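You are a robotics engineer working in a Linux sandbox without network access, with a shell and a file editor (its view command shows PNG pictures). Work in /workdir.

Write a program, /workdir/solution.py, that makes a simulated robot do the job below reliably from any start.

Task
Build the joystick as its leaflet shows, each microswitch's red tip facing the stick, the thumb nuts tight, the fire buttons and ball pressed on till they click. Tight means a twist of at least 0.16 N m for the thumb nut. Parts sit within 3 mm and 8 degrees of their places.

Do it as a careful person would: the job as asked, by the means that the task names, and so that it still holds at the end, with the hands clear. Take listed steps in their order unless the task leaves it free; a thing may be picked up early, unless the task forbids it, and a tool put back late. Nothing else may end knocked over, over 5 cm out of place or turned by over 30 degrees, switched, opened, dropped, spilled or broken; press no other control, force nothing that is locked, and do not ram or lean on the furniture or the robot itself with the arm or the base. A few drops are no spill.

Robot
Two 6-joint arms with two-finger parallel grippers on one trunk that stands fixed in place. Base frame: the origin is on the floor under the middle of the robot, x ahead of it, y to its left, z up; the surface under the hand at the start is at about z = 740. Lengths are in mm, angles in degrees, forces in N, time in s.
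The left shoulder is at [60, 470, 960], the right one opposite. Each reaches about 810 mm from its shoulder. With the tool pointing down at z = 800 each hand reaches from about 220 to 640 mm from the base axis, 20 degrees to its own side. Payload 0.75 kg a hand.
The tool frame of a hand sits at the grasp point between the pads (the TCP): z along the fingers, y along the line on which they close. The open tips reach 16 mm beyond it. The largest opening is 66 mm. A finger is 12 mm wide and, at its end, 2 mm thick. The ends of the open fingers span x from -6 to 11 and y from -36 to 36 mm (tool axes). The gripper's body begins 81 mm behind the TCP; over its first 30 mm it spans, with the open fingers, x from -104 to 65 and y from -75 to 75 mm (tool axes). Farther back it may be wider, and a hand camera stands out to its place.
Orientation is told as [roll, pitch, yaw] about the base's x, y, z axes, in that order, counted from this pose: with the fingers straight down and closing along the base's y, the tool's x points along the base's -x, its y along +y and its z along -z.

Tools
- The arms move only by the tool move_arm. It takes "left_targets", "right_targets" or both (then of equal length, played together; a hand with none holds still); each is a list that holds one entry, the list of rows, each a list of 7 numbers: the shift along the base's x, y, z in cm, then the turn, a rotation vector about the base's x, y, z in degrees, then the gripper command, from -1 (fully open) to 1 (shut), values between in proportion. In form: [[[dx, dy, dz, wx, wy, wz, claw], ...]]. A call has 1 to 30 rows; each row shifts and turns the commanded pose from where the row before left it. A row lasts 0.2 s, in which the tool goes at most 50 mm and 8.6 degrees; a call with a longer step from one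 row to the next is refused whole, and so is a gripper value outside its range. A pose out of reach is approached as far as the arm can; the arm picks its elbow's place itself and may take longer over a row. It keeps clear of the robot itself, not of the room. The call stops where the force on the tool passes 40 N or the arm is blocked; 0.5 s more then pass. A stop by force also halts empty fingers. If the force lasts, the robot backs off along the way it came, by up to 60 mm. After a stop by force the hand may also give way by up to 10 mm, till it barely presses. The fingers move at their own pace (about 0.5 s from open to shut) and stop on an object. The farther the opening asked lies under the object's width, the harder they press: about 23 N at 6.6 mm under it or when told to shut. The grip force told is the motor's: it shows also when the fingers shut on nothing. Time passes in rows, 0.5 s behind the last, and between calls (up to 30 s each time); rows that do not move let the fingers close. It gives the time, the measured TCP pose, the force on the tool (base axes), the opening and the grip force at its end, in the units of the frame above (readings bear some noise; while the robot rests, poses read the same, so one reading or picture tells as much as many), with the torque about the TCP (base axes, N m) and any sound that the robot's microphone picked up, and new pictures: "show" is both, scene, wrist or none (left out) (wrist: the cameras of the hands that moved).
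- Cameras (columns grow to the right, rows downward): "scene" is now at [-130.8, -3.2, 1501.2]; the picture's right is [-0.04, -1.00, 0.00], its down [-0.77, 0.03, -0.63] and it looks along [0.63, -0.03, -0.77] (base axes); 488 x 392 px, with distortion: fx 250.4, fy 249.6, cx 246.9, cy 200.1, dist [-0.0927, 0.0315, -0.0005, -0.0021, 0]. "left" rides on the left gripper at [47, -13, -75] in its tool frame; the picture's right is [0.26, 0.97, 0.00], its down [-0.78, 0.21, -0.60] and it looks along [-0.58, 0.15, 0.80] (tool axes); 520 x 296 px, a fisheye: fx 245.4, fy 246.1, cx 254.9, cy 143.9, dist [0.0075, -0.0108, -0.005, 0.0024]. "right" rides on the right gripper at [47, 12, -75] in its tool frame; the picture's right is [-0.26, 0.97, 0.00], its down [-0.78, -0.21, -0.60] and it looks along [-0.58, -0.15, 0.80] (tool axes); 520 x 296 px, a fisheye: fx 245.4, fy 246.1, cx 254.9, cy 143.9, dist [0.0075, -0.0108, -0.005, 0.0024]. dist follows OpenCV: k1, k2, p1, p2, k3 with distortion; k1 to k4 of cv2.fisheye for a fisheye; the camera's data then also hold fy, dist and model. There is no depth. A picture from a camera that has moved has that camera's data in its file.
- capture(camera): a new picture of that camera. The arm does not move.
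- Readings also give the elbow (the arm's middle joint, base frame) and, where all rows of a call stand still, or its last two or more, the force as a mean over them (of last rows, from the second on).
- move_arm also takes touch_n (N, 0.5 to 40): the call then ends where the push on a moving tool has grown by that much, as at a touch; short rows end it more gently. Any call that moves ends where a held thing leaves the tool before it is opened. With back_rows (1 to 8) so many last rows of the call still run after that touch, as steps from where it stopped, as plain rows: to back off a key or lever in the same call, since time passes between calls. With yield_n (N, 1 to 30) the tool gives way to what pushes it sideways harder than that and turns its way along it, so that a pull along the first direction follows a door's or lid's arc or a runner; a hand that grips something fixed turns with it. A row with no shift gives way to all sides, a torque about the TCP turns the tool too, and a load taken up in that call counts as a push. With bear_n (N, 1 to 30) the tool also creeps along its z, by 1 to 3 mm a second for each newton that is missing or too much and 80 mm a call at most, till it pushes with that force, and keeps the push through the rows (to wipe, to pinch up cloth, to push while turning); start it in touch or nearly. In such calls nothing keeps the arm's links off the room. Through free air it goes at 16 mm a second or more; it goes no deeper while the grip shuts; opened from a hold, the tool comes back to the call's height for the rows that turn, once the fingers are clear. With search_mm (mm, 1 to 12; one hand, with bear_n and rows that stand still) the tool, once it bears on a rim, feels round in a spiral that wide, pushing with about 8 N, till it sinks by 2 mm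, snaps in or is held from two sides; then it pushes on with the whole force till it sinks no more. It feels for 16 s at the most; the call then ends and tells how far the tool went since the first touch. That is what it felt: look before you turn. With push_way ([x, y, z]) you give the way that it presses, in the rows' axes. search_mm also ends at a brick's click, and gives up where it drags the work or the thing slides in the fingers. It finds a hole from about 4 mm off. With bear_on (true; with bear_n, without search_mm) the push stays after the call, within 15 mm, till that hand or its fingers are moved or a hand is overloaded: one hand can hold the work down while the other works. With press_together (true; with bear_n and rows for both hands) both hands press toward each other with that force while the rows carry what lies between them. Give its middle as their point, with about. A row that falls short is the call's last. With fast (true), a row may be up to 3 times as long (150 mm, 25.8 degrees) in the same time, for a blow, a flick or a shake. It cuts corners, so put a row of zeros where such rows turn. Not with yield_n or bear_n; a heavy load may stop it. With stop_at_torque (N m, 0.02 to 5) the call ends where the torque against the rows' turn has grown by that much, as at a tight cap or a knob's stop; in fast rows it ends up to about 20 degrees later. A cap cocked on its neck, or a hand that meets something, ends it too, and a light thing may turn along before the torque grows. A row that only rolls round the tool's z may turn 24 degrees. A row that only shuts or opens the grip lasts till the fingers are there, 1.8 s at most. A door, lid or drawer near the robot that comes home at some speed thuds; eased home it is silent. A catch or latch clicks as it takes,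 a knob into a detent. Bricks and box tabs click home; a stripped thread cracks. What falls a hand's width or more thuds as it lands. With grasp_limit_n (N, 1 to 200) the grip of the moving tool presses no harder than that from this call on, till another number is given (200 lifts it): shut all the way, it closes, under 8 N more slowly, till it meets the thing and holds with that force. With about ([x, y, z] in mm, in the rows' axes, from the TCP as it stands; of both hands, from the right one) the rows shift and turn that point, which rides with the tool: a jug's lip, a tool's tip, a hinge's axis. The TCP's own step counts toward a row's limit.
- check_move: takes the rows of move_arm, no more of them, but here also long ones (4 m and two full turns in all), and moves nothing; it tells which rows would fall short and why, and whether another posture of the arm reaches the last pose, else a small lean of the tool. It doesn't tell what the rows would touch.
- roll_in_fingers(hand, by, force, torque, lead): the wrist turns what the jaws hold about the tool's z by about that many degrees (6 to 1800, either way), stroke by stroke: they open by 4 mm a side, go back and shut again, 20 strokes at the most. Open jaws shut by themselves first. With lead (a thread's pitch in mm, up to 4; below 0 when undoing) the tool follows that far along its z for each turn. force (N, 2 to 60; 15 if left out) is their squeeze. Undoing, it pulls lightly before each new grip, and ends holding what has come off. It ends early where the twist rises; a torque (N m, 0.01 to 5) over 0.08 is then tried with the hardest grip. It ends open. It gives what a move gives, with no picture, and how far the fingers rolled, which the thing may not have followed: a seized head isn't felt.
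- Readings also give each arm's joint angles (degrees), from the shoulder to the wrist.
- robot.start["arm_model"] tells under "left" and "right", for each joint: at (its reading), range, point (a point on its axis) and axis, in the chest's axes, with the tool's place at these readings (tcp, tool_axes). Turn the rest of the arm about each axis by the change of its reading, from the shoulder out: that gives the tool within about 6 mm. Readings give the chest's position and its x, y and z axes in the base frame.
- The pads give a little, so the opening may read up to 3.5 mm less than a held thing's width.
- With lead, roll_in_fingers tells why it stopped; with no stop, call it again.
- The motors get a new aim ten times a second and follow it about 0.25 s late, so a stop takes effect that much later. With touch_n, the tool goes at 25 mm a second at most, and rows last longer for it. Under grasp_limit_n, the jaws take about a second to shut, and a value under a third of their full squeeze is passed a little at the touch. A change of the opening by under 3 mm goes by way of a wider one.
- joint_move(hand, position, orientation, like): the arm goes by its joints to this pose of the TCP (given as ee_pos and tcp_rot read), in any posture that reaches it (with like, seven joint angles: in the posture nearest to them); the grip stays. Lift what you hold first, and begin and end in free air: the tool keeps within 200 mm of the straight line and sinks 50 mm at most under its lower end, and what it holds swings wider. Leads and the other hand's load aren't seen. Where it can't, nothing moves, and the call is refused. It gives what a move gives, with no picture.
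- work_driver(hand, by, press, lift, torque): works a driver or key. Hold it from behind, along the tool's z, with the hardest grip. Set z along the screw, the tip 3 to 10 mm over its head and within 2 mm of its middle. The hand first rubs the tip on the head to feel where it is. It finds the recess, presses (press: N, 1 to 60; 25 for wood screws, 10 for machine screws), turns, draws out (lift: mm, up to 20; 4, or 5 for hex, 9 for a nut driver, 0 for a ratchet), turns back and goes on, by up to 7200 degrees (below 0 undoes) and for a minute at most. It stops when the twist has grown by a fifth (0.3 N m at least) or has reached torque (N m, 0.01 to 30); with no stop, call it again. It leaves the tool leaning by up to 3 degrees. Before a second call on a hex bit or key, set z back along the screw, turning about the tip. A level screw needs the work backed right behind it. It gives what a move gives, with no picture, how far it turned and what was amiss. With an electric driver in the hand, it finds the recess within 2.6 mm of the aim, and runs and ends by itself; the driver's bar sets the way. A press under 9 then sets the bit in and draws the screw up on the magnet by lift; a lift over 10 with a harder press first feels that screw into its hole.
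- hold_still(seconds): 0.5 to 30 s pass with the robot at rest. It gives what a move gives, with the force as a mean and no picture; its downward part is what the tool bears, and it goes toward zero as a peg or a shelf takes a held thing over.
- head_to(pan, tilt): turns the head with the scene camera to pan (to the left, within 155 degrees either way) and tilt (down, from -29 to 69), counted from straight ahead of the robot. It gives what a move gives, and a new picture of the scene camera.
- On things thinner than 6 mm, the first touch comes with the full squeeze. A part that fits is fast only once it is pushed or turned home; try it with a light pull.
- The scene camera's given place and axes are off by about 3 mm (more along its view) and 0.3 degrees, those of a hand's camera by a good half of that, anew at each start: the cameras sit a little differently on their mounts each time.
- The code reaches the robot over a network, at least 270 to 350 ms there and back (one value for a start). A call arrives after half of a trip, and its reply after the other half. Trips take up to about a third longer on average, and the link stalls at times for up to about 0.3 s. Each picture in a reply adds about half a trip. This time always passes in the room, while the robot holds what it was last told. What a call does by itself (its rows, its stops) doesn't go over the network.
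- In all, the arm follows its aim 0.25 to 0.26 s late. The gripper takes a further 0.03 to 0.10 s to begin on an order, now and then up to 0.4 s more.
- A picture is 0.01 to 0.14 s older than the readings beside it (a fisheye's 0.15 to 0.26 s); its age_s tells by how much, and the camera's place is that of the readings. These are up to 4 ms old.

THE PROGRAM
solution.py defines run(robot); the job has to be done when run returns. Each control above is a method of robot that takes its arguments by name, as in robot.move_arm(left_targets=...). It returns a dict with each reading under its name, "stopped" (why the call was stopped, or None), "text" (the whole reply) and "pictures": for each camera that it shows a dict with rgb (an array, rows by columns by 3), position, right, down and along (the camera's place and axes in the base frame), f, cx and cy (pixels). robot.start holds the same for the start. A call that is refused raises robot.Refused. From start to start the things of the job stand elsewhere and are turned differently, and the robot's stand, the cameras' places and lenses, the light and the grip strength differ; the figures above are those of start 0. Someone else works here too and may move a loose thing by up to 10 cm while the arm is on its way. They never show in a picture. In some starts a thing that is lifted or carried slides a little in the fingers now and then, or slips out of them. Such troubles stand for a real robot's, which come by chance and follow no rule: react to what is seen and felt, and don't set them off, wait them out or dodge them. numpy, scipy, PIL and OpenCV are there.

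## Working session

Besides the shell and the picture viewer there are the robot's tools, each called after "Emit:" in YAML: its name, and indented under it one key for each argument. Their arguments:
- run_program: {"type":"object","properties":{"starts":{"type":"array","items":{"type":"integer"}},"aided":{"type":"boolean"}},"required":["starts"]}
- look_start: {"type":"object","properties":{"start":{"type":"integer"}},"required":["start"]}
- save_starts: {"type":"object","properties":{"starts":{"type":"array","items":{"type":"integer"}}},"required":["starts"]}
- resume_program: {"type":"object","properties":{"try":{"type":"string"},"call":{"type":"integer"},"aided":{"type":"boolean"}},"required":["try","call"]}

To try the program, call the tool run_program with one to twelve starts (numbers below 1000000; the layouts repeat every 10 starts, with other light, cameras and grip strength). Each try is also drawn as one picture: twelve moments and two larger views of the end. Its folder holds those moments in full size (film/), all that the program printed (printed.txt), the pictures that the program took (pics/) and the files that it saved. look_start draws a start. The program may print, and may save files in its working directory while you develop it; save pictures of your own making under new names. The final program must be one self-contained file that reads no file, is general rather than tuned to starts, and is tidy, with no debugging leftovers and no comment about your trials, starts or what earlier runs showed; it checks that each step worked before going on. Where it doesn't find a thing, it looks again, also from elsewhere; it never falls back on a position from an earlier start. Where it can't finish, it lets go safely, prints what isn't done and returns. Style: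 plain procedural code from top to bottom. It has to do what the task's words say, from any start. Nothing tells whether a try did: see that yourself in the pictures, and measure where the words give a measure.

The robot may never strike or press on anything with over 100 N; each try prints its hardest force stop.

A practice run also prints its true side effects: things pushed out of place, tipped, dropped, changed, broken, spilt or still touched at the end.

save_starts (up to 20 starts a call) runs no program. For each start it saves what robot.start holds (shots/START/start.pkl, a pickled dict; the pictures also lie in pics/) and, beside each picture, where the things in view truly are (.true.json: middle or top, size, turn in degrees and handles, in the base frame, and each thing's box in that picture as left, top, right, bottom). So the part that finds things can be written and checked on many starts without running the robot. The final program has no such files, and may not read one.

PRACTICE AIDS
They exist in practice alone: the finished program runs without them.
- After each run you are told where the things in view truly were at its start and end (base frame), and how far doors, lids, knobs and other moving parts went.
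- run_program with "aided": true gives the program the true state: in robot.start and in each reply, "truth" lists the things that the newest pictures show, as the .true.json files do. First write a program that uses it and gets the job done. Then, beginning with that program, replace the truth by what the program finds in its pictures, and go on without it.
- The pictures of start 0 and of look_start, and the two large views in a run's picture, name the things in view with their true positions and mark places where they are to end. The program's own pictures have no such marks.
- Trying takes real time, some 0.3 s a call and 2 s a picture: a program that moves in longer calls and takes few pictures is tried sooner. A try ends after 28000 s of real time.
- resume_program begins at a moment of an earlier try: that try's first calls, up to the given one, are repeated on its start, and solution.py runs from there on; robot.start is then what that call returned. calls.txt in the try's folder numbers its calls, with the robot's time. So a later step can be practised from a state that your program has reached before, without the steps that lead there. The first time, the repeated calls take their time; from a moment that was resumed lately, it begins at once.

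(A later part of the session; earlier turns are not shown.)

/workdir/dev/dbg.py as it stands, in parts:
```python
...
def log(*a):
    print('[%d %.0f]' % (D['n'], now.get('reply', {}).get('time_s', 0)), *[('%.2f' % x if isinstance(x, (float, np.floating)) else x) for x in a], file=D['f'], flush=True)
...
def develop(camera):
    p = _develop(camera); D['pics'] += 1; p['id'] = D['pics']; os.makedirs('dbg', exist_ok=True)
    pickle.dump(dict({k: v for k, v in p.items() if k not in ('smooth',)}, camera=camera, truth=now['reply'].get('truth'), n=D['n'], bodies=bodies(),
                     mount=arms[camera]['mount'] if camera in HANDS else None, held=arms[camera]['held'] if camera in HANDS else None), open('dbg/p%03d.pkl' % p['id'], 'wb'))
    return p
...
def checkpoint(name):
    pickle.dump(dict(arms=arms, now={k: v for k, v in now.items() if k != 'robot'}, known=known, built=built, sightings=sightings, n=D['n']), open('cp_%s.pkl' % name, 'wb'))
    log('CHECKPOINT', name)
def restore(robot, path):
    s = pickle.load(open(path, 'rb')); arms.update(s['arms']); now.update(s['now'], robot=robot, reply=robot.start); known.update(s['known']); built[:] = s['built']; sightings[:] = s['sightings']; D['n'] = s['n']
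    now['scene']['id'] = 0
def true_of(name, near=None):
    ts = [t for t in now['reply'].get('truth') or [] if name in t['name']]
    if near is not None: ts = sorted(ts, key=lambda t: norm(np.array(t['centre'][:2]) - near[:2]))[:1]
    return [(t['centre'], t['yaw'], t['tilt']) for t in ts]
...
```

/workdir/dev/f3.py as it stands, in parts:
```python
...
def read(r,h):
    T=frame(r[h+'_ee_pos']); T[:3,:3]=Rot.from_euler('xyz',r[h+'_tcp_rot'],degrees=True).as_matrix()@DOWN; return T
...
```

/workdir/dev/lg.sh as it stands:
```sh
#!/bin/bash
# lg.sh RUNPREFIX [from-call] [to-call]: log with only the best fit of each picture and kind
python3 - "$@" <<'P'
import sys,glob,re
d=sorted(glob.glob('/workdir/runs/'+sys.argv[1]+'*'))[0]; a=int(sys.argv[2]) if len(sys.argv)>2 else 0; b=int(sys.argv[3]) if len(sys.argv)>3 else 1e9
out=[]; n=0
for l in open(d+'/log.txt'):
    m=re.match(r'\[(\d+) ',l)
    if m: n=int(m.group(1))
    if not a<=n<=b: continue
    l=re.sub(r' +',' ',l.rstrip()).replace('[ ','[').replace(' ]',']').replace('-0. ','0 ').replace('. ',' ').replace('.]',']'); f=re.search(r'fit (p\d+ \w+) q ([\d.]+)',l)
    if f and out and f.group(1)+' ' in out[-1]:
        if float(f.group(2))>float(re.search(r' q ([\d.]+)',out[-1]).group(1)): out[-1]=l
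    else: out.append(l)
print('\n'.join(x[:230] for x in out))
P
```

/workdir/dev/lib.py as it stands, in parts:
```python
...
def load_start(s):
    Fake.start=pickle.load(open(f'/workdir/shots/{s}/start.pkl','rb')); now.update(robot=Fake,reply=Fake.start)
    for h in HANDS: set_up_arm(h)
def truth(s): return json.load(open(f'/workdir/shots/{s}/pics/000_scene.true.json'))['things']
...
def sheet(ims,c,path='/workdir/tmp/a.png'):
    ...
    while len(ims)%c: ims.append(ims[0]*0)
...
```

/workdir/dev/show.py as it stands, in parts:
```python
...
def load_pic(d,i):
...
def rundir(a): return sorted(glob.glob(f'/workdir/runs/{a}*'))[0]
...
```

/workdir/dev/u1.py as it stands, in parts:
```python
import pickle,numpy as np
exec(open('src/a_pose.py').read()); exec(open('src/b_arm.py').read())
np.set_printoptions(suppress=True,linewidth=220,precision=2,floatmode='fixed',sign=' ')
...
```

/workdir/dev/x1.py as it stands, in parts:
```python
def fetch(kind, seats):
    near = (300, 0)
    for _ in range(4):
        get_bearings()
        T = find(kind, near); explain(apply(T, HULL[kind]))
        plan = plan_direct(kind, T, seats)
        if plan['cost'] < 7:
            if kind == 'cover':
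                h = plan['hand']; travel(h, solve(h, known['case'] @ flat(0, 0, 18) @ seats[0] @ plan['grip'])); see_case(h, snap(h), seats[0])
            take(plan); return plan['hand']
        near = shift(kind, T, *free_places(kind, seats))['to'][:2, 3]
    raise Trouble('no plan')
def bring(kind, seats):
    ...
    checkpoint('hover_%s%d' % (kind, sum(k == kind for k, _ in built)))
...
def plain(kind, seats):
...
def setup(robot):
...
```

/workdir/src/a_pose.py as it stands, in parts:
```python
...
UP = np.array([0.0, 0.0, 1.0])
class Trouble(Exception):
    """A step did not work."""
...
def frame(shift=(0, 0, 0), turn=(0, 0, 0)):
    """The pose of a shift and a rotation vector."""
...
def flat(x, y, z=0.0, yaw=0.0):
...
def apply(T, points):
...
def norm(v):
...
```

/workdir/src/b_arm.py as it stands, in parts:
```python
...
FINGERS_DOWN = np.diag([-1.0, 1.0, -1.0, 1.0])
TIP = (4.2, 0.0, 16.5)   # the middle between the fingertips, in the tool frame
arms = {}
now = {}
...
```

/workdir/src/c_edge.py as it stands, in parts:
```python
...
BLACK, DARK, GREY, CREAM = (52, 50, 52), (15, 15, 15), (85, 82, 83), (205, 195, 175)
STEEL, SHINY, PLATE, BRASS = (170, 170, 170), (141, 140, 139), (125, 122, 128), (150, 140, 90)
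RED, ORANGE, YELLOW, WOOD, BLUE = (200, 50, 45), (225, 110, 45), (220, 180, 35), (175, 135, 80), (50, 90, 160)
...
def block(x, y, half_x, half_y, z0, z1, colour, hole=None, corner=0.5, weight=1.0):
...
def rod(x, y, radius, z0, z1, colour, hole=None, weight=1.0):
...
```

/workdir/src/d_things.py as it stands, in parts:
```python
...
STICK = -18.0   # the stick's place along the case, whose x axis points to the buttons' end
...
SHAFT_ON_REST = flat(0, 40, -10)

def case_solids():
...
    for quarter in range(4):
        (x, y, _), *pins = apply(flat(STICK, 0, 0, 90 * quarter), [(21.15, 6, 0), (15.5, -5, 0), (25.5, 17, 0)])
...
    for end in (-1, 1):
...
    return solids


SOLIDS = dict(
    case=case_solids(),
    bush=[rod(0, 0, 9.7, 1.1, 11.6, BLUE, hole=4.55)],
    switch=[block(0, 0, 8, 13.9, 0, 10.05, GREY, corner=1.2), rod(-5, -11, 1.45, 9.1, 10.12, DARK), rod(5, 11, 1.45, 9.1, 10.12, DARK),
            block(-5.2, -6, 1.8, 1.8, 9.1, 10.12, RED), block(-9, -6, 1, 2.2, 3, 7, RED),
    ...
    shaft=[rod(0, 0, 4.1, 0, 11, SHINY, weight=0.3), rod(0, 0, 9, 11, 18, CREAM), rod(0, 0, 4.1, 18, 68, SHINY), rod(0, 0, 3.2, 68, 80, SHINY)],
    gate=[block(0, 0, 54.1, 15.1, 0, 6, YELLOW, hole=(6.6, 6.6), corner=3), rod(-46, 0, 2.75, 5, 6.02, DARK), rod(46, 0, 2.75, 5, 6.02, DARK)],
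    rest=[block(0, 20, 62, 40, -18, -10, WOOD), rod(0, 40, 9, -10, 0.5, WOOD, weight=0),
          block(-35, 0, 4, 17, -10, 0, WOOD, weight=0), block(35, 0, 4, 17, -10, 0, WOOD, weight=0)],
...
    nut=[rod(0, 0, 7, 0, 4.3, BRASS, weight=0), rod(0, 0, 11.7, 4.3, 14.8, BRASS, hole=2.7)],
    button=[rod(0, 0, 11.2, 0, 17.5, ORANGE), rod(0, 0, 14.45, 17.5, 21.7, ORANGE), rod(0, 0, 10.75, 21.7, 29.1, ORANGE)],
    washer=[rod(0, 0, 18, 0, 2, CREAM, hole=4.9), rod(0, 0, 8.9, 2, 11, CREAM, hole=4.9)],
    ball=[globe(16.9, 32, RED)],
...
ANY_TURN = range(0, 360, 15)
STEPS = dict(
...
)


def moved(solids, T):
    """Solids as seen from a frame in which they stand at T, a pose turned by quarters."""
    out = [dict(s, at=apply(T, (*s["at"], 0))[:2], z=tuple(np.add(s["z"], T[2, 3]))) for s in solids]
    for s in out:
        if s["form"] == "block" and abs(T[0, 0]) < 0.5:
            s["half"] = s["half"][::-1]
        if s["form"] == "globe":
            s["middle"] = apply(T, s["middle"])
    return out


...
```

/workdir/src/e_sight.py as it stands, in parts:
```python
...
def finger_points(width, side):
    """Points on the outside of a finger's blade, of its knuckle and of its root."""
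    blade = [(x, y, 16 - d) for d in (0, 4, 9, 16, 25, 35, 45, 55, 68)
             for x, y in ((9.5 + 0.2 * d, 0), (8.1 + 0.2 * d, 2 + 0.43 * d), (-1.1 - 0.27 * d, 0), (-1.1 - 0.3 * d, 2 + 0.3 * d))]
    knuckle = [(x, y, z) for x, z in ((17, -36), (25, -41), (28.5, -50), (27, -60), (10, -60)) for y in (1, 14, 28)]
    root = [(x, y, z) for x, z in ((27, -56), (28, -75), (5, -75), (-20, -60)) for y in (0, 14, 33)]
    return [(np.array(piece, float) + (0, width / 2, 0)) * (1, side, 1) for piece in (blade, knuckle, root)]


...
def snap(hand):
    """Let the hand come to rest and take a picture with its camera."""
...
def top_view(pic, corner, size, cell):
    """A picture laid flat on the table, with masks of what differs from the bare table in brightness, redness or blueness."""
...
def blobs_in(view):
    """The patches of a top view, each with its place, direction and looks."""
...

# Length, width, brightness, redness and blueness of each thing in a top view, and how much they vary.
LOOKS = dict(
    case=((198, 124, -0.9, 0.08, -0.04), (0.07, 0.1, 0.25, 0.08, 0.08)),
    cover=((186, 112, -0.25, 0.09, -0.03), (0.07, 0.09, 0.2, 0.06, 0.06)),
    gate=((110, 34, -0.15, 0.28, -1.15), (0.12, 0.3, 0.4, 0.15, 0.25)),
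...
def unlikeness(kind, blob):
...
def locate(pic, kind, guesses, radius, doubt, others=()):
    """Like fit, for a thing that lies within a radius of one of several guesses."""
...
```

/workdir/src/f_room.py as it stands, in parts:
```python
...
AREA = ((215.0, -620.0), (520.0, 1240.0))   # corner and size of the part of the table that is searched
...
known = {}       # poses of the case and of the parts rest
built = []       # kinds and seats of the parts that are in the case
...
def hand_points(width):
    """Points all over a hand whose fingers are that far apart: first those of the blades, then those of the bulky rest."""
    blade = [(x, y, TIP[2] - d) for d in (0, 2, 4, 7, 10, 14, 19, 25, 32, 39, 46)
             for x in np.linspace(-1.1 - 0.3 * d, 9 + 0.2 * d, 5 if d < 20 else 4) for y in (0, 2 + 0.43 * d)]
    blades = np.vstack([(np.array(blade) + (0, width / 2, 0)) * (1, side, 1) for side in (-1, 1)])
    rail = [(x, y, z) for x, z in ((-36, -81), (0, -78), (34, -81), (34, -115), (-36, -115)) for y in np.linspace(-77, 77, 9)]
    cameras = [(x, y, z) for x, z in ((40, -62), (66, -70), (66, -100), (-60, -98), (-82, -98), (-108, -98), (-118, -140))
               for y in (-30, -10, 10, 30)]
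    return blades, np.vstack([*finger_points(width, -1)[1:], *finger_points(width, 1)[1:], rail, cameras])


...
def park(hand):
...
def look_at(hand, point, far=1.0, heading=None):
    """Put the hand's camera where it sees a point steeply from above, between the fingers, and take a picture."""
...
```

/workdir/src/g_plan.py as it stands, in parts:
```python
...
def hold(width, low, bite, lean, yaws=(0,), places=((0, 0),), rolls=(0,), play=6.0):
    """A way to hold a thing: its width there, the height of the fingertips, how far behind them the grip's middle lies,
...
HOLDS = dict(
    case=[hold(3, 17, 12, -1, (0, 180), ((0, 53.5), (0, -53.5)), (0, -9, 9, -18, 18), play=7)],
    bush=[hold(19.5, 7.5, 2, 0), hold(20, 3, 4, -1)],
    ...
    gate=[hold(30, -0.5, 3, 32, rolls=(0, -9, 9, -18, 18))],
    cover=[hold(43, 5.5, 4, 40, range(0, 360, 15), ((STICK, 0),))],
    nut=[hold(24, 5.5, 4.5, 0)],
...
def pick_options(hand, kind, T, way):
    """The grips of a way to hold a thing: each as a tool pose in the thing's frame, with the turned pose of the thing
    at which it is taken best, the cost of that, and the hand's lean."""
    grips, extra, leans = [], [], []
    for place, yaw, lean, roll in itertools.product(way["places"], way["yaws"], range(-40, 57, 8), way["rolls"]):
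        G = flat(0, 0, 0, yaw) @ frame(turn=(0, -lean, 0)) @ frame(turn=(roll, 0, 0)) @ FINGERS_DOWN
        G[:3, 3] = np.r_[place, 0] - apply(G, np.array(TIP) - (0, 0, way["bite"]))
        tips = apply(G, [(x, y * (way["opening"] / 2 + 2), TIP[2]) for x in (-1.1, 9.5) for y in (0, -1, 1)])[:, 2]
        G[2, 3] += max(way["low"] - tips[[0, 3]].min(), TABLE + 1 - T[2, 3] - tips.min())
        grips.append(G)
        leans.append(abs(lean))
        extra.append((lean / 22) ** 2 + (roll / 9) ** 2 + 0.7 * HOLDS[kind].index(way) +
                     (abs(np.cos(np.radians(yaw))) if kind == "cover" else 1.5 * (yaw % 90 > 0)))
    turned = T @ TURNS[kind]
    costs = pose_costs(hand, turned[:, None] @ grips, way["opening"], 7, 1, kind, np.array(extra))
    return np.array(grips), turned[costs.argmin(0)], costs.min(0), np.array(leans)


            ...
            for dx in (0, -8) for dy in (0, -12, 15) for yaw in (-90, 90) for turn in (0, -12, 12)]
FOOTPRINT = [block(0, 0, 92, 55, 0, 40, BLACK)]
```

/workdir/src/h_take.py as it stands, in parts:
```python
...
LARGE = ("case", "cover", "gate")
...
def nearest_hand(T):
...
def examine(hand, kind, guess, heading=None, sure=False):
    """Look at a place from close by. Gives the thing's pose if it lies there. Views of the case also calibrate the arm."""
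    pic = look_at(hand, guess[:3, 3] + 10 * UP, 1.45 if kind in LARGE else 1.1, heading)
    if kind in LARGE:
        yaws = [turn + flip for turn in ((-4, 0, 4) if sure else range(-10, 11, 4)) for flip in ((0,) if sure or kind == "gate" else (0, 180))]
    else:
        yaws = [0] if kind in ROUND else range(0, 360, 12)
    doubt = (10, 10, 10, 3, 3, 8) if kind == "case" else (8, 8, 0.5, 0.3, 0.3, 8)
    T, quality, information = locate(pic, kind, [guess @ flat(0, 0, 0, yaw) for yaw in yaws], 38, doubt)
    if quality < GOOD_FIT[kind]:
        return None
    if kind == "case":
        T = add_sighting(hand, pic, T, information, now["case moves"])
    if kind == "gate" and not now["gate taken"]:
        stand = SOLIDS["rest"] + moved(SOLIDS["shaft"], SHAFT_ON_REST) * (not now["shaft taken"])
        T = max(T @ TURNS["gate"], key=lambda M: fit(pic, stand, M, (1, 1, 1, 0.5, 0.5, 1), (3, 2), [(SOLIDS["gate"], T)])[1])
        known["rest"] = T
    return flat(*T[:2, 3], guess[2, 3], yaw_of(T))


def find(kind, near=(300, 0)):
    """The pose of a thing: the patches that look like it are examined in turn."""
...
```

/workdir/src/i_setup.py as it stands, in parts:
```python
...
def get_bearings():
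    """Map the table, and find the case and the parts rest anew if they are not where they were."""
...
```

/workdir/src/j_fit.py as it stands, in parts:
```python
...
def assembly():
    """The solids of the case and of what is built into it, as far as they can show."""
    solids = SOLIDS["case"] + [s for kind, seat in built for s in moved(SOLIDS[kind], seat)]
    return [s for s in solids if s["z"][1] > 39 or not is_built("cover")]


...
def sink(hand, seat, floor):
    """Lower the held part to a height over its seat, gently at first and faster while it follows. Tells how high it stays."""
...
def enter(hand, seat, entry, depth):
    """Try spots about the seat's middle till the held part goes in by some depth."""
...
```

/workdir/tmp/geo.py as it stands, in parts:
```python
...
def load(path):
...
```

```bash
cd /workdir
python3 - <<'P'
s=open('src/d_things.py').read()
a=s.index('def case_solids'); b=s.index('SOLIDS = dict(')
s=s[:a]+'''def case_solids():
    solids = [block(0, 0, 92, 55, 3, 40, BLACK, hole=(89.1, 52.1), corner=7), block(0, 0, 87, 50, 7.5, 8.5, SHINY, corner=3),
              block(0, 0, 89.2, 52.2, 4, 5, (26, 25, 26), weight=0), rod(STICK, 0, 13.25, 8.5, 13.2, CREAM, hole=10.6)]
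    for quarter in range(4):
        (x, y, _), *pins = apply(flat(STICK, 0, 0, 90 * quarter), [(21.15, 6, 0), (15.5, -5, 0), (25.5, 17, 0)])
        solids.append(block(x, y, *np.roll((7.25, 14), quarter), 8.5, 20.1, CREAM))
        solids += [rod(x, y, 1.1, 20.1, 25.5, STEEL, weight=0.5) for x, y, _ in pins]
    for end in (-1, 1):
        solids += [rod(STICK + 46 * end, 0, 4.35, 8.5, 31, CREAM), rod(STICK + 46 * end, 0, 2.1, 31, 38.8, STEEL, weight=0.5),
                   rod(79 * end, 0, 5.1, 8.5, 40, BLACK), rod(79 * end, 0, 2.5, 40, 51.2, STEEL, weight=0.5)]
    return solids


'''+s[b:]
s=s.replace('''    cover=[block(0, 0, 92, 55, 0, 3.5, PLATE, corner=7), rod(STICK, 0, 21.8, 3.5, 13.5, BLACK, hole=8.9),
           rod(-79, 0, 3.3, 2.5, 3.52, DARK, weight=0.3), rod(79, 0, 3.3, 2.5, 3.52, DARK, weight=0.3),
           rod(44, -27, 17, 2.5, 3.52, BLACK, hole=12.2), rod(44, 27, 17, 2.5, 3.52, BLACK, hole=12.2)],''','''    cover=[block(0, 0, 92, 55, 0, 4, PLATE, corner=7), rod(STICK, 0, 21.8, 4, 14, BLACK, hole=8.9),
           rod(-79, 0, 3.3, 3, 4.02, DARK, weight=0.3), rod(79, 0, 3.3, 3, 4.02, DARK, weight=0.3),
           rod(44, -27, 17, 3, 4.02, BLACK, hole=12.2), rod(44, 27, 17, 3, 4.02, BLACK, hole=12.2)],''')
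s=s.replace("nut=[rod(0, 0, 6, 0, 3.8, BRASS, weight=0), rod(0, 0, 12.2, 3.8, 15, BRASS, hole=2.7)]","nut=[rod(0, 0, 7, 0, 4.3, BRASS, weight=0), rod(0, 0, 11.7, 4.3, 14.8, BRASS, hole=2.7)]")
a=s.index('STEPS = dict('); b=s.index('def moved')
s=s[:a]+'''STEPS = dict(
    bush=dict(seats=[flat(STICK, 0, 8.5, 38)], turns=range(0, 360, 90), clear=22, entry=4.7, release=1.5),
    switch=dict(seats=[flat(STICK, 0, 0, 90 * k) @ flat(20.5, 6, 20.1) for k in range(4)], turns=(0,), clear=20, entry=5.2, release=0),
    shaft=dict(seats=[flat(STICK, 0, 9)], turns=ANY_TURN, clear=30, entry=11.5, release=0),
    gate=dict(seats=[flat(STICK, 0, 31)], turns=(0, 180), clear=66, entry=7.8, release=1.5),
    cover=dict(seats=[flat(0, 0, 40)], turns=(0,), clear=57, entry=11.2, release=0),
    nut=dict(seats=[flat(-79, 0, 44), flat(79, 0, 44)], turns=ANY_TURN, clear=22, entry=7.2, release=0),
    button=dict(seats=[flat(44, -27, 26.5), flat(44, 27, 26.5)], turns=ANY_TURN, clear=30, entry=17.5, release=0),
    washer=dict(seats=[flat(STICK, 0, 54)], turns=ANY_TURN, clear=47, entry=35, release=0),
    ball=dict(seats=[flat(STICK, 0, 77)], turns=ANY_TURN, clear=24, entry=12, release=0),
)


'''+s[b:]
open('src/d_things.py','w').write(s)
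import re
def sub(f,a,b):
    s=open(f).read(); assert a in s,(f,a); open(f,'w').write(s.replace(a,b))
sub('src/b_arm.py','TIP = (4.2, 0.0, 16.0)','TIP = (4.2, 0.0, 16.5)')
sub('src/g_plan.py','hold(3, 14, 12,','hold(3, 17, 12,')
sub('src/g_plan.py','(x, y * (way["opening"] / 2 + 2), 16)','(x, y * (way["opening"] / 2 + 2), TIP[2])')
sub('src/g_plan.py','block(0, 0, 92, 55, 0, 37, BLACK)','block(0, 0, 92, 55, 0, 40, BLACK)')
sub('src/j_fit.py','s["z"][1] > 36','s["z"][1] > 39')
sub('src/f_room.py','blade = [(x, y, 16 - d)','blade = [(x, y, TIP[2] - d)')
P
cat > dev/r7.py <<'P'
def run(robot):
    try:
        setup(robot); get_bearings()
        for kind in ('bush','switch','nut','button','washer','ball','cover'):
            try:
                T=find(kind); hand=nearest_hand(T); out=T[:2,3]-arms[hand]['shoulder'][:2]; a=np.degrees(np.arctan2(out[1],out[0]))
                for far,turn in ((.9,-80),(.9,80),(1.0,170)):
                    pic=look_at(hand,T[:3,3]+10*UP,far*(1.3 if kind=='cover' else 1),a+turn); locate(pic,kind,[T],12,(4,4,.5,.3,.3,4))
                park(hand)
            except Trouble as e: log(kind,e)
    except Exception as e: log(traceback.format_exc())
P
./build.sh dev/dbg.py dev/x1.py dev/r7.py
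```

```text
(no output)
```

Emit:
run_program:
  starts: [0,3,8]
  aided: true

```text
start 0: the program ran to its end; ended at 405 s after 135 calls; force stops 0; side effects: none; picture: runs/026_start0/film.png
truly, at the start (base frame, mm): joystick case middle [365.0, 152.0, 765.0], turned -120.0 degrees; centring bush middle [506.0, 42.0, 746.0], turned 173.0 degrees; microswitch middle [373.0, -44.0, 745.0], turned 110.0 degrees; microswitch middle [449.0, 321.0, 745.0], turned -61.0 degrees; microswitch middle [587.0, 475.0, 745.0], turned -64.0 degrees; microswitch middle [633.0, 53.0, 745.0], turned -82.0 degrees; stick shaft middle [671.0, 302.0, 788.0], turned -79.0 degrees; gate plate middle [632.0, 294.0, 761.0], turned -79.0 degrees; joystick cover middle [618.0, -105.0, 747.0], turned -92.0 degrees; dust washer middle [436.0, -190.0, 745.0], turned -69.0 degrees; thumb nut middle [536.0, 89.0, 747.0], turned 77.0 degrees; fire button middle [675.0, 188.0, 754.0], turned -32.0 degrees; thumb nut middle [451.0, -60.0, 747.0], turned 41.0 degrees; fire button middle [583.0, 193.0, 754.0], turned 83.0 degrees; ball top middle [351.0, -150.0, 756.0], turned 14.0 degrees; parts rest middle [649.0, 298.0, 749.0], turned -79.0 degrees
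truly, at the end (base frame, mm): joystick case middle [277.0, -30.0, 765.0], turned -102.0 degrees; centring bush middle [506.0, 42.0, 746.0], turned 173.0 degrees; microswitch middle [373.0, -44.0, 745.0], turned 110.0 degrees; microswitch middle [449.0, 321.0, 745.0], turned -61.0 degrees; microswitch middle [587.0, 475.0, 745.0], turned -64.0 degrees; microswitch middle [633.0, 53.0, 745.0], turned -82.0 degrees; stick shaft middle [671.0, 302.0, 788.0], turned -79.0 degrees; gate plate middle [632.0, 294.0, 761.0], turned -79.0 degrees; joystick cover middle [618.0, -105.0, 747.0], turned -92.0 degrees; dust washer middle [436.0, -190.0, 745.0], turned -69.0 degrees; thumb nut middle [536.0, 89.0, 747.0], turned 77.0 degrees; fire button middle [675.0, 188.0, 754.0], turned -32.0 degrees; thumb nut middle [451.0, -60.0, 747.0], turned 41.0 degrees; fire button middle [583.0, 193.0, 754.0], turned 83.0 degrees; ball top middle [351.0, -150.0, 756.0], turned 14.0 degrees; four keycap middle [481.0, -480.0, 746.0], turned -85.0 degrees

start 3: the program ran to its end; ended at 388 s after 129 calls; force stops 0; side effects: none; picture: runs/026_start3/film.png
truly, at the start (base frame, mm): joystick case middle [364.0, -24.0, 765.0], turned 123.0 degrees; centring bush middle [587.0, 78.0, 746.0], turned 170.0 degrees; microswitch middle [702.0, 300.0, 745.0], turned 24.0 degrees; microswitch middle [377.0, 155.0, 745.0], turned 82.0 degrees; microswitch middle [401.0, 231.0, 745.0], turned -179.0 degrees; microswitch middle [475.0, 304.0, 745.0], turned 56.0 degrees; stick shaft middle [536.0, 191.0, 788.0], turned -65.0 degrees; gate plate middle [500.0, 174.0, 761.0], turned -65.0 degrees; joystick cover middle [653.0, -160.0, 747.0], turned -88.0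 degrees; dust washer middle [519.0, 36.0, 745.0], turned 33.0 degrees; thumb nut middle [578.0, -335.0, 747.0], turned 5.0 degrees; fire button middle [447.0, -415.0, 754.0], turned -102.0 degrees; thumb nut middle [666.0, -326.0, 747.0], turned 146.0 degrees; fire button middle [516.0, -48.0, 754.0], turned 130.0 degrees; ball top middle [362.0, -205.0, 756.0], turned -72.0 degrees; parts rest middle [516.0, 181.0, 749.0], turned -65.0 degrees
truly, at the end (base frame, mm): joystick case middle [281.0, -29.0, 765.0], turned -90.0 degrees; centring bush middle [587.0, 78.0, 746.0], turned 170.0 degrees; microswitch middle [702.0, 300.0, 745.0], turned 24.0 degrees; microswitch middle [377.0, 155.0, 745.0], turned 82.0 degrees; microswitch middle [401.0, 231.0, 745.0], turned -179.0 degrees; microswitch middle [475.0, 304.0, 745.0], turned 56.0 degrees; stick shaft middle [536.0, 191.0, 788.0], turned -65.0 degrees; gate plate middle [500.0, 174.0, 761.0], turned -65.0 degrees; joystick cover middle [653.0, -160.0, 747.0], turned -88.0 degrees; dust washer middle [519.0, 36.0, 745.0], turned 33.0 degrees; thumb nut middle [578.0, -335.0, 747.0], turned 5.0 degrees; fire button middle [447.0, -415.0, 754.0], turned -102.0 degrees; thumb nut middle [666.0, -326.0, 747.0], turned 146.0 degrees; fire button middle [516.0, -48.0, 754.0], turned 130.0 degrees; ball top middle [362.0, -205.0, 756.0], turned -72.0 degrees; eight keycap middle [480.0, -468.0, 746.0], turned -105.0 degrees

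start 8: the program ran to its end; ended at 382 s after 124 calls; force stops 0; side effects: none; picture: runs/026_start8/film.png
truly, at the start (base frame, mm): joystick case middle [430.0, 142.0, 765.0], turned 15.0 degrees; centring bush middle [591.0, 205.0, 746.0], turned 50.0 degrees; microswitch middle [646.0, 222.0, 745.0], turned 170.0 degrees; microswitch middle [487.0, 357.0, 745.0], turned -160.0 degrees; microswitch middle [407.0, 321.0, 745.0], turned -109.0 degrees; microswitch middle [419.0, 514.0, 745.0], turned -97.0 degrees; stick shaft middle [640.0, 346.0, 788.0], turned -56.0 degrees; gate plate middle [607.0, 324.0, 761.0], turned -56.0 degrees; joystick cover middle [593.0, -184.0, 747.0], turned -92.0 degrees; dust washer middle [449.0, -224.0, 745.0], turned -133.0 degrees; thumb nut middle [538.0, -27.0, 747.0], turned -54.0 degrees; fire button middle [403.0, -129.0, 754.0], turned 141.0 degrees; thumb nut middle [582.0, 107.0, 747.0], turned -131.0 degrees; fire button middle [375.0, 26.0, 754.0], turned 135.0 degrees; ball top middle [469.0, -141.0, 756.0], turned -98.0 degrees; eight keycap middle [480.0, -318.0, 746.0], turned -105.0 degrees
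truly, at the end (base frame, mm): joystick case middle [281.0, -29.0, 765.0], turned -89.0 degrees; microswitch middle [487.0, 357.0, 745.0], turned -160.0 degrees; microswitch middle [407.0, 321.0, 745.0], turned -109.0 degrees; microswitch middle [419.0, 514.0, 745.0], turned -97.0 degrees; stick shaft middle [640.0, 346.0, 788.0], turned -56.0 degrees; gate plate middle [607.0, 324.0, 761.0], turned -56.0 degrees; joystick cover middle [593.0, -184.0, 747.0], turned -92.0 degrees; dust washer middle [449.0, -224.0, 745.0], turned -133.0 degrees; thumb nut middle [538.0, -27.0, 747.0], turned -54.0 degrees; fire button middle [403.0, -129.0, 754.0], turned 141.0 degrees; thumb nut middle [582.0, 107.0, 747.0], turned -131.0 degrees; fire button middle [375.0, 26.0, 754.0], turned 135.0 degrees; ball top middle [473.0, -73.0, 756.0], turned -100.0 degrees; four keycap middle [481.0, -480.0, 746.0], turned -85.0 degrees; five keycap middle [483.0, -427.0, 746.0], turned -65.0 degrees; plus keycap middle [483.0, -372.0, 746.0], turned -68.0 degrees
```

```bash
cd /workdir/dev && for k in bush switch nut button washer ball cover gate; do echo == $k; python3 shape.py $k 026 | grep -v "^round [0-3]" | head -3 | cut -c1-700; done; grep -h -E "Trace|no .* seen|Trouble" ../runs/026*/log.txt
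```

```text
== bush
12 views 0 held
round 4 q 0.87 min 0.75
0.half 10.03 (+0.33) | 0.hole 4.52 (-0.03) | 0.z0 0.94 (-0.16) | 0.z1 11.43 (-0.17)
== switch
12 views 0 held
round 4 q 0.87 min 0.77
0.half0 8.07 (+0.07) | 0.half1 14.10 (+0.20) | 0.z0 -0.04 (-0.04) | 0.z1 9.91 (-0.14) | 1.half 1.43 (-0.02) | 1.z1 10.36 (+0.24) | 1.at0 -5.14 (-0.14) | 1.at1 -11.21 (-0.21) | 2.half 1.46 (+0.01) | 2.z1 10.48 (+0.36) | 2.at0 5.16 (+0.16) | 2.at1 11.23 (+0.23) | 3.half0 1.95 (+0.15) | 3.half1 1.93 (+0.13) | 3.z1 10.12 (-0.00) | 3.at0 -5.18 (+0.02) | 3.at1 -6.10 (-0.10) | 4.half0 1.09 (+0.09) | 4.half1 2.18 (-0.02) | 4.z0 2.88 (-0.12) | 4.z1 6.80 (-0.20) | 4.at0 -9.25 (-0.25) | 4.at1 -6.10 (-0.10) | 5.half0 0.61 (-0.19) | 5.at0 -3.66 (-0.16) | 6.half0 0.78 (-0.02) | 6.at0 3.44 (-0.06)
== nut
8 views 0 held
round 4 q 0.79 min 0.59
1.half 11.67 (-0.03) | 1.hole 2.85 (+0.15) | 1.z0 4.14 (-0.16) | 1.z1 14.99 (+0.19)
== button
12 views 0 held
round 4 q 0.92 min 0.85
0.half 11.41 (+0.21) | 0.z0 0.34 (+0.34) | 1.half 14.63 (+0.18) | 1.z0 17.58 (+0.08) | 1.z1 21.80 (+0.10) | 2.half 10.52 (-0.23) | 2.z1 28.70 (-0.40)
== washer
12 views 0 held
round 4 q 0.86 min 0.78
0.half 18.01 (+0.01) | 0.hole 4.80 (-0.10) | 0.z1 2.58 (+0.58) | 1.half 8.75 (-0.15) | 1.hole 4.68 (-0.22) | 1.z1 11.63 (+0.63)
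== ball
10 views 0 held
round 4 q 1.00 min 0.99
0.half 16.84 (-0.06)
== cover
8 views 0 held
round 4 q 0.72 min 0.48
0.half0 92.30 (+0.30) | 0.half1 55.17 (+0.17) | 0.z0 -0.86 (-0.86) | 0.z1 5.07 (+1.07) | 1.half 21.80 (-0.00) | 1.hole 8.84 (-0.06) | 1.z1 14.09 (+0.09) | 1.at0 -18.04 (-0.04) | 1.at1 -0.09 (-0.09)
== gate
3 views 0 held
round 4 q 0.85 min 0.81
0.half0 54.82 (+0.72) | 0.half1 15.29 (+0.19) | 0.hole0 6.68 (+0.08) | 0.hole1 6.50 (-0.10)
[124 382] cover no cover is to be seen
```

```bash
cd /workdir && cat > dev/sub.py <<'P'
def sub(f,a,b,n=1):
    f='/workdir/'+f; s=open(f).read(); assert a in s,(f,a); open(f,'w').write(s.replace(a,b) if n==0 else s.replace(a,b,n))
def between(f,a,b,new):
    f='/workdir/'+f; s=open(f).read(); i=s.index(a); j=s.index(b,i) if b else len(s); open(f,'w').write(s[:i]+new+s[j:])
P
cd dev && python3 - <<'P'
from sub import *
f='src/d_things.py'
sub(f,'rod(0, 0, 9.7, 1.1, 11.6, BLUE, hole=4.55)','rod(0, 0, 10, 1, 11.5, BLUE, hole=4.55)')
sub(f,'block(0, 0, 8, 13.9, 0, 10.05, GREY','block(0, 0, 8.05, 14.05, 0, 10.05, GREY')
sub(f,'rod(0, 0, 7, 0, 4.3, BRASS, weight=0), rod(0, 0, 11.7, 4.3, 14.8, BRASS, hole=2.7)','rod(0, 0, 7, 0, 4.2, BRASS, weight=0), rod(0, 0, 11.7, 4.2, 14.9, BRASS, hole=2.8)')
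sub(f,'rod(0, 0, 11.2, 0, 17.5, ORANGE), rod(0, 0, 14.45, 17.5, 21.7, ORANGE), rod(0, 0, 10.75, 21.7, 29.1, ORANGE)','rod(0, 0, 11.4, 0, 17.5, ORANGE), rod(0, 0, 14.6, 17.5, 21.7, ORANGE), rod(0, 0, 10.55, 21.7, 28.8, ORANGE)')
sub(f,'rod(0, 0, 18, 0, 2, CREAM, hole=4.9), rod(0, 0, 8.9, 2, 11, CREAM, hole=4.9)','rod(0, 0, 18, 0, 2.3, CREAM, hole=4.75), rod(0, 0, 8.8, 2.3, 11.3, CREAM, hole=4.75)')
sub(f,'block(0, 0, 54.1, 15.1, 0, 6,','block(0, 0, 54.6, 15.2, 0, 6,')
P
grep -h "cover" ../runs/026*/log.txt | grep -v "^$" | awk '{print $1,$2,$4,$5,$7}' | sort -k3,3 -k5,5nr | awk '!s[$1 $3]++' | head -30; grep -l "no cover" ../runs/026*/log.txt
```

```text
[124 382] no cover to
[122 365] p51 cover 0.64
[124 369] p52 cover 0.81
[128 382] p52 cover 0.79
[130 387] p53 cover 0.89
[126 376] p53 cover 0.73
[132 394] p54 cover 0.79
[128 381] p54 cover 0.63
[134 398] p55 cover 0.67
../runs/026_start8/log.txt
```

```bash
cd /workdir/dev && cat > top.py <<'P'
"""top.py RUN id : head picture, its top view and masks, with the likeness of blobs"""
from show import *
p=load_pic(rundir(sys.argv[1]),int(sys.argv[2])); v=top_view(p,*AREA,2.0); B=blobs_in(v)
ims=[cv2.resize(p['rgb'][:,:,::-1],None,fx=1.27,fy=1.27)]
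m=np.dstack([v['masks'][k] for k in ('any','dark','vivid')]).astype(np.uint8)*255
ims.append(np.ascontiguousarray(m[::-1,::-1])); sheet(ims,2)
for k in sys.argv[3:]:
    for b in sorted(B,key=lambda b:unlikeness(k,b))[:3]: print(k,b['at'],np.exp(b['looks'][:2]),b['looks'][2:],unlikeness(k,b))
P
python3 - <<'P'
from show import *
d=rundir('026_start8')
print([i for i in range(1,len(glob.glob(d+'/dbg/p*.pkl'))+1) if load_pic(d,i)['camera']=='scene'])
P
```

```text
[3, 8, 25, 26]
```

```bash
cd /workdir/dev && python3 top.py 026_start8 26 cover
```

```text
cover [ 510. -585.] [232.  72.] [-0.37  0.14 -0.15] 39.10802282810433
cover [ 593. -157.] [116. 102.] [-0.21  0.09 -0.05] 46.72753749845878
cover [337.13 -40.49] [207.62  90.44] [-1.5   0.02 -0.  ] 48.64930395095616
```

View /workdir/tmp/a.png

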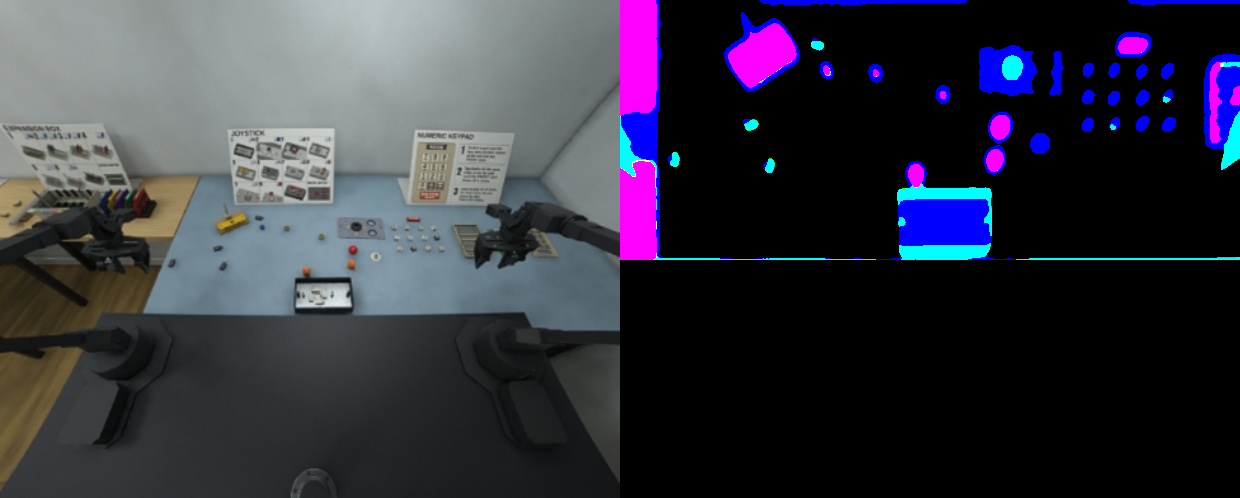

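```bash
cd /workdir/dev && ls ../shots | tr '\n' ' ' && cat > c3.py <<'P'
from lib import *
import os
L=[]
for s in sorted(map(int,os.listdir('/workdir/shots'))):
    load_start(s); p=develop('scene'); v=top_view(p,*AREA,2.0); B=blobs_in(v)
    t=[t for t in truth(s) if 'joystick cover' in t['name']]
    if not t: continue
    at=apply(flat(*t[0]['centre'],t[0]['yaw']),(-18,0,0))[:2]
    near=[b for b in B if norm(b['at']-at)<14 and b['looks'][0]<np.log(75)]
    for b in near[:1]: L.append(b['looks'])
    if not near: print(s,'none')
L=np.array(L); print(len(L),np.exp(L[:,:2].mean(0)),L.mean(0),L.std(0),np.exp(L[:,:2].min(0)),np.exp(L[:,:2].max(0)),L[:,2].min(),L[:,2].max())
P
python3 c3.py
```

```text
0 1 2 3 4 5 6 7 8 9 0 none
2 none
3 none
5 none
6 none
7 none
8 none
9 none
2 [54.32 44.48] [ 3.99  3.8  -0.97  0.1  -0.05] [0.01 0.01 0.   0.   0.  ] [53.88 44.04] [54.77 44.93] -0.975603461265564 -0.9733884334564209
```

```bash
cd /workdir/dev && python3 - <<'P'
from sub import *
sub('dev/c3.py',"if norm(b['at']-at)<14 and b['looks'][0]<np.log(75)]","if norm(b['at']-at)<30 and b['looks'][0]<np.log(85)]; print(s,[(b['at']-at).round() for b in near],[np.exp(b['looks'][:2]).round() for b in near])")
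P
python3 c3.py
```

```text
0 [] []
0 none
1 [array([-0., -8.])] [array([55., 45.])]
2 [] []
2 none
3 [array([ 12., -26.]), array([-19.,  -2.])] [array([18., 12.]), array([21., 20.])]
4 [array([10., -5.])] [array([54., 44.])]
5 [] []
5 none
6 [] []
6 none
7 [] []
7 none
8 [array([28.,  3.]), array([-30.,   3.])] [array([16., 12.]), array([20., 12.])]
9 [array([19.,  9.])] [array([50., 44.])]
5 [33.55 26.28] [ 3.51  3.27 -0.81  0.13 -0.09] [0.56 0.64 0.17 0.04 0.06] [16. 12.] [54.77 44.93] -0.975603461265564 -0.5442655086517334
```

Emit:
save_starts:
  starts: [10,11,12,13,14,15,16,17,18,19,20,21,22,23,24,25,26,27,28,29]

```text
shots/10: start.pkl, pics/000_scene.true.json, pics/000_right.true.json, pics/000_left.true.json
shots/11: start.pkl, pics/000_scene.true.json, pics/000_right.true.json, pics/000_left.true.json
shots/12: start.pkl, pics/000_scene.true.json, pics/000_right.true.json, pics/000_left.true.json
shots/13: start.pkl, pics/000_scene.true.json, pics/000_right.true.json, pics/000_left.true.json
shots/14: start.pkl, pics/000_scene.true.json, pics/000_right.true.json, pics/000_left.true.json
shots/15: start.pkl, pics/000_scene.true.json, pics/000_right.true.json, pics/000_left.true.json
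shots/16: start.pkl, pics/000_scene.true.json, pics/000_right.true.json, pics/000_left.true.json
shots/17: start.pkl, pics/000_scene.true.json, pics/000_right.true.json, pics/000_left.true.json
shots/18: start.pkl, pics/000_scene.true.json, pics/000_right.true.json, pics/000_left.true.json
shots/19: start.pkl, pics/000_scene.true.json, pics/000_right.true.json, pics/000_left.true.json
shots/20: start.pkl, pics/000_scene.true.json, pics/000_right.true.json, pics/000_left.true.json
shots/21: start.pkl, pics/000_scene.true.json, pics/000_right.true.json, pics/000_left.true.json
shots/22: start.pkl, pics/000_scene.true.json, pics/000_right.true.json, pics/000_left.true.json
shots/23: start.pkl, pics/000_scene.true.json, pics/000_right.true.json, pics/000_left.true.json
shots/24: start.pkl, pics/000_scene.true.json, pics/000_right.true.json, pics/000_left.true.json
shots/25: start.pkl, pics/000_scene.true.json, pics/000_right.true.json, pics/000_left.true.json
shots/26: start.pkl, pics/000_scene.true.json, pics/000_right.true.json, pics/000_left.true.json
shots/27: start.pkl, pics/000_scene.true.json, pics/000_right.true.json, pics/000_left.true.json
shots/28: start.pkl, pics/000_scene.true.json, pics/000_right.true.json, pics/000_left.true.json
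shots/29: start.pkl, pics/000_scene.true.json, pics/000_right.true.json, pics/000_left.true.json
```

```bash
cd /workdir/dev && python3 - <<'P'
from sub import *
f='src/d_things.py'
between(f,'    cover=[block(0, 0, 92','    nut=[rod','''    cover=[block(18, 0, 92.2, 55.1, 0, 4.3, PLATE, corner=7), rod(0, 0, 21.8, 4.3, 14, BLACK, hole=8.85),
           rod(-61, 0, 3.3, 3, 4.32, DARK, weight=0.3), rod(97, 0, 3.3, 3, 4.32, DARK, weight=0.3),
           rod(62, -27, 17, 3, 4.32, BLACK, hole=12.2), rod(62, 27, 17, 3, 4.32, BLACK, hole=12.2)],
''')
sub(f,'cover=dict(seats=[flat(0, 0, 40)]','cover=dict(seats=[flat(STICK, 0, 40)]')
sub('src/g_plan.py','range(0, 360, 15), ((STICK, 0),))]','range(0, 360, 15))]')
sub('src/e_sight.py','cover=((186, 112, -0.25, 0.09, -0.03), (0.07, 0.09, 0.2, 0.06, 0.06))','cover=((51, 44, -0.95, 0.1, -0.05), (0.14, 0.11, 0.3, 0.06, 0.06))')
sub('src/e_sight.py','of each thing in a top view, and','of each thing in a top view (of the cover: its boss), and')
sub('src/h_take.py','''    if kind in LARGE:
        yaws = [turn''','''    if kind in ("case", "gate"):
        yaws = [turn''')
sub('src/h_take.py','range(0, 360, 12)','range(0, 360, 5 if kind == "cover" else 12)')
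sub('dev/x1.py','''        T = find(kind, near); explain''','''        T = known['rest'] @ SHAFT_ON_REST if kind == 'shaft' else find(kind, near); explain''')
P
cat > r6.py <<'P'
def done(kind, seats):
    built.append((kind, seats.pop(now['i']))); checkpoint('%s%d' % (kind, sum(k == kind for k, _ in built)))
def nut(seats):
    hand, seat = bring('nut', seats)
    enter(hand, seat, STEPS['nut']['entry'], 1.0); sink(hand, seat, 0); checkpoint('nut_on'); snap(hand); log(true_of('nut', known['case'][:3, 3]))
    raise Trouble('stop')
def run(robot):
    try:
        import sys
        s = [s for s in (0, 3, 8) if abs(pickle.load(open('/workdir/runs/026_start%d/cp_ready.pkl' % s, 'rb'))['now']['reply']['time_s'] - robot.start['time_s']) < .01]
        if s: restore(robot, '/workdir/runs/026_start%d/cp_ready.pkl' % s[0])
        else: setup(robot)
        for kind in ('bush', 'switch', 'shaft', 'gate', 'cover'):
            seats = list(STEPS[kind]['seats'])
            while seats: plain(kind, seats); log('TRUE', true_of(kind, known['case'][:3, 3]), true_of('case'))
        nut(list(STEPS['nut']['seats']))
    except Exception as e: log(traceback.format_exc())
P
cd ..; ./build.sh dev/dbg.py dev/x1.py dev/r6.py
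```

```text
(no output)
```

Emit:
run_program:
  starts: [0,3,8]
  aided: true

```text
start 0: the program ran to its end; ended at 279 s after 112 calls; force stops 0; side effects: none; picture: runs/028_start0/film.png
truly, at the start (base frame, mm): joystick case middle [365.0, 152.0, 765.0], turned -120.0 degrees; centring bush middle [506.0, 42.0, 746.0], turned 173.0 degrees; microswitch middle [373.0, -44.0, 745.0], turned 110.0 degrees; microswitch middle [449.0, 321.0, 745.0], turned -61.0 degrees; microswitch middle [587.0, 475.0, 745.0], turned -64.0 degrees; microswitch middle [633.0, 53.0, 745.0], turned -82.0 degrees; stick shaft middle [671.0, 302.0, 788.0], turned -79.0 degrees; gate plate middle [632.0, 294.0, 761.0], turned -79.0 degrees; joystick cover middle [618.0, -105.0, 747.0], turned -92.0 degrees; dust washer middle [436.0, -190.0, 745.0], turned -69.0 degrees; thumb nut middle [536.0, 89.0, 747.0], turned 77.0 degrees; fire button middle [675.0, 188.0, 754.0], turned -32.0 degrees; thumb nut middle [451.0, -60.0, 747.0], turned 41.0 degrees; fire button middle [583.0, 193.0, 754.0], turned 83.0 degrees; ball top middle [351.0, -150.0, 756.0], turned 14.0 degrees; parts rest middle [649.0, 298.0, 749.0], turned -79.0 degrees
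truly, at the end (base frame, mm): joystick case middle [276.0, -31.0, 765.0], turned -102.0 degrees; centring bush middle [280.0, -13.0, 758.0], turned 36.0 degrees; microswitch middle [373.0, -44.0, 745.0], turned 110.0 degrees; microswitch middle [449.0, 321.0, 745.0], turned -61.0 degrees; microswitch middle [587.0, 475.0, 745.0], turned -64.0 degrees; microswitch middle [633.0, 53.0, 745.0], turned -82.0 degrees; gate plate middle [632.0, 294.0, 761.0], turned -79.0 degrees; joystick cover middle [618.0, -105.0, 747.0], turned -92.0 degrees; dust washer middle [436.0, -190.0, 745.0], turned -69.0 degrees; thumb nut middle [536.0, 89.0, 747.0], turned 77.0 degrees; fire button middle [675.0, 188.0, 754.0], turned -32.0 degrees; thumb nut middle [451.0, -60.0, 747.0], turned 41.0 degrees; fire button middle [583.0, 193.0, 754.0], turned 83.0 degrees; ball top middle [351.0, -150.0, 756.0], turned 14.0 degrees; joystick leaflet middle [823.0, 124.0, 873.0], turned -91.0 degrees; parts rest middle [649.0, 298.0, 749.0], turned -79.0 degrees

start 3: the program ran to its end; ended at 502 s after 261 calls; force stops 0; side effects: js case is still touched; js bush is still touched; picture: runs/028_start3/film.png
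truly, at the start (base frame, mm): joystick case middle [364.0, -24.0, 765.0], turned 123.0 degrees; centring bush middle [587.0, 78.0, 746.0], turned 170.0 degrees; microswitch middle [702.0, 300.0, 745.0], turned 24.0 degrees; microswitch middle [377.0, 155.0, 745.0], turned 82.0 degrees; microswitch middle [401.0, 231.0, 745.0], turned -179.0 degrees; microswitch middle [475.0, 304.0, 745.0], turned 56.0 degrees; stick shaft middle [536.0, 191.0, 788.0], turned -65.0 degrees; gate plate middle [500.0, 174.0, 761.0], turned -65.0 degrees; joystick cover middle [653.0, -160.0, 747.0], turned -88.0 degrees; dust washer middle [519.0, 36.0, 745.0], turned 33.0 degrees; thumb nut middle [578.0, -335.0, 747.0], turned 5.0 degrees; fire button middle [447.0, -415.0, 754.0], turned -102.0 degrees; thumb nut middle [666.0, -326.0, 747.0], turned 146.0 degrees; fire button middle [516.0, -48.0, 754.0], turned 130.0 degrees; ball top middle [362.0, -205.0, 756.0], turned -72.0 degrees; parts rest middle [516.0, 181.0, 749.0], turned -65.0 degrees
truly, at the end (base frame, mm): joystick case middle [280.0, -33.0, 765.0], turned -89.0 degrees; centring bush middle [281.0, -15.0, 762.0], turned -160.0 degrees; microswitch middle [702.0, 300.0, 745.0], turned 24.0 degrees; microswitch middle [377.0, 155.0, 745.0], turned 82.0 degrees; microswitch middle [401.0, 231.0, 745.0], turned -179.0 degrees; stick shaft middle [536.0, 191.0, 788.0], turned -65.0 degrees; gate plate middle [500.0, 174.0, 761.0], turned -65.0 degrees; joystick cover middle [653.0, -160.0, 747.0], turned -88.0 degrees; thumb nut middle [578.0, -335.0, 747.0], turned 5.0 degrees; fire button middle [447.0, -415.0, 754.0], turned -102.0 degrees; thumb nut middle [666.0, -326.0, 747.0], turned 146.0 degrees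; fire button middle [516.0, -48.0, 754.0], turned 130.0 degrees; ball top middle [362.0, -205.0, 756.0], turned -72.0 degrees; eight keycap middle [480.0, -468.0, 746.0], turned -105.0 degrees; plus keycap middle [483.0, -522.0, 746.0], turned -68.0 degrees; five keycap middle [483.0, -577.0, 746.0], turned -65.0 degrees

start 8: the program ran to its end; ended at 1124 s after 541 calls; force stops 0; side effects: js nut1 is still touched; js nut1 does not stay where it was left; picture: runs/028_start8/film.png
truly, at the start (base frame, mm): joystick case middle [430.0, 142.0, 765.0], turned 15.0 degrees; centring bush middle [591.0, 205.0, 746.0], turned 50.0 degrees; microswitch middle [646.0, 222.0, 745.0], turned 170.0 degrees; microswitch middle [487.0, 357.0, 745.0], turned -160.0 degrees; microswitch middle [407.0, 321.0, 745.0], turned -109.0 degrees; microswitch middle [419.0, 514.0, 745.0], turned -97.0 degrees; stick shaft middle [640.0, 346.0, 788.0], turned -56.0 degrees; gate plate middle [607.0, 324.0, 761.0], turned -56.0 degrees; joystick cover middle [593.0, -184.0, 747.0], turned -92.0 degrees; dust washer middle [449.0, -224.0, 745.0], turned -133.0 degrees; thumb nut middle [538.0, -27.0, 747.0], turned -54.0 degrees; fire button middle [403.0, -129.0, 754.0], turned 141.0 degrees; thumb nut middle [582.0, 107.0, 747.0], turned -131.0 degrees; fire button middle [375.0, 26.0, 754.0], turned 135.0 degrees; ball top middle [469.0, -141.0, 756.0], turned -98.0 degrees; eight keycap middle [480.0, -318.0, 746.0], turned -105.0 degrees
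truly, at the end (base frame, mm): joystick case middle [285.0, -32.0, 765.0], turned -89.0 degrees; stick shaft middle [284.0, -16.0, 788.0], turned 151.0 degrees; joystick cover middle [286.0, -33.0, 787.0], turned -89.0 degrees; dust washer middle [449.0, -224.0, 745.0], turned -133.0 degrees; fire button middle [403.0, -129.0, 754.0], turned 141.0 degrees; thumb nut middle [284.0, 47.0, 804.0], turned -9.0 degrees; fire button middle [375.0, 26.0, 754.0], turned 135.0 degrees; ball top middle [469.0, -141.0, 756.0], turned -98.0 degrees; four keycap middle [481.0, -480.0, 746.0], turned -85.0 degrees; five keycap middle [483.0, -427.0, 746.0], turned -65.0 degrees; plus keycap middle [483.0, -372.0, 746.0], turned -68.0 degrees; equals keycap middle [539.0, -477.0, 746.0], turned -77.0 degrees; three keycap middle [534.0, -427.0, 746.0], turned -112.0 degrees; keypad case middle [522.0, -610.0, 749.0], turned -90.0 degrees; one keycap middle [534.0, -369.0, 746.0], turned -96.0 degrees; nine keycap middle [588.0, -478.0, 746.0], turned -71.0 degrees
```

```bash
cd /workdir && for s in 0 3 8; do echo == $s; dev/lg.sh 027_start$s | grep -E "TAKE|RESULT|TRUE|Trouble|Error| IN|lined|LAY" | cut -c1-150; done
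```

```text
== 0
== 3
== 8Traceback (most recent call last):
  File "<stdin>", line 2, in <module>
IndexError: list index out of range
Traceback (most recent call last):
  File "<stdin>", line 2, in <module>
IndexError: list index out of range
Traceback (most recent call last):
  File "<stdin>", line 2, in <module>
IndexError: list index out of range
```

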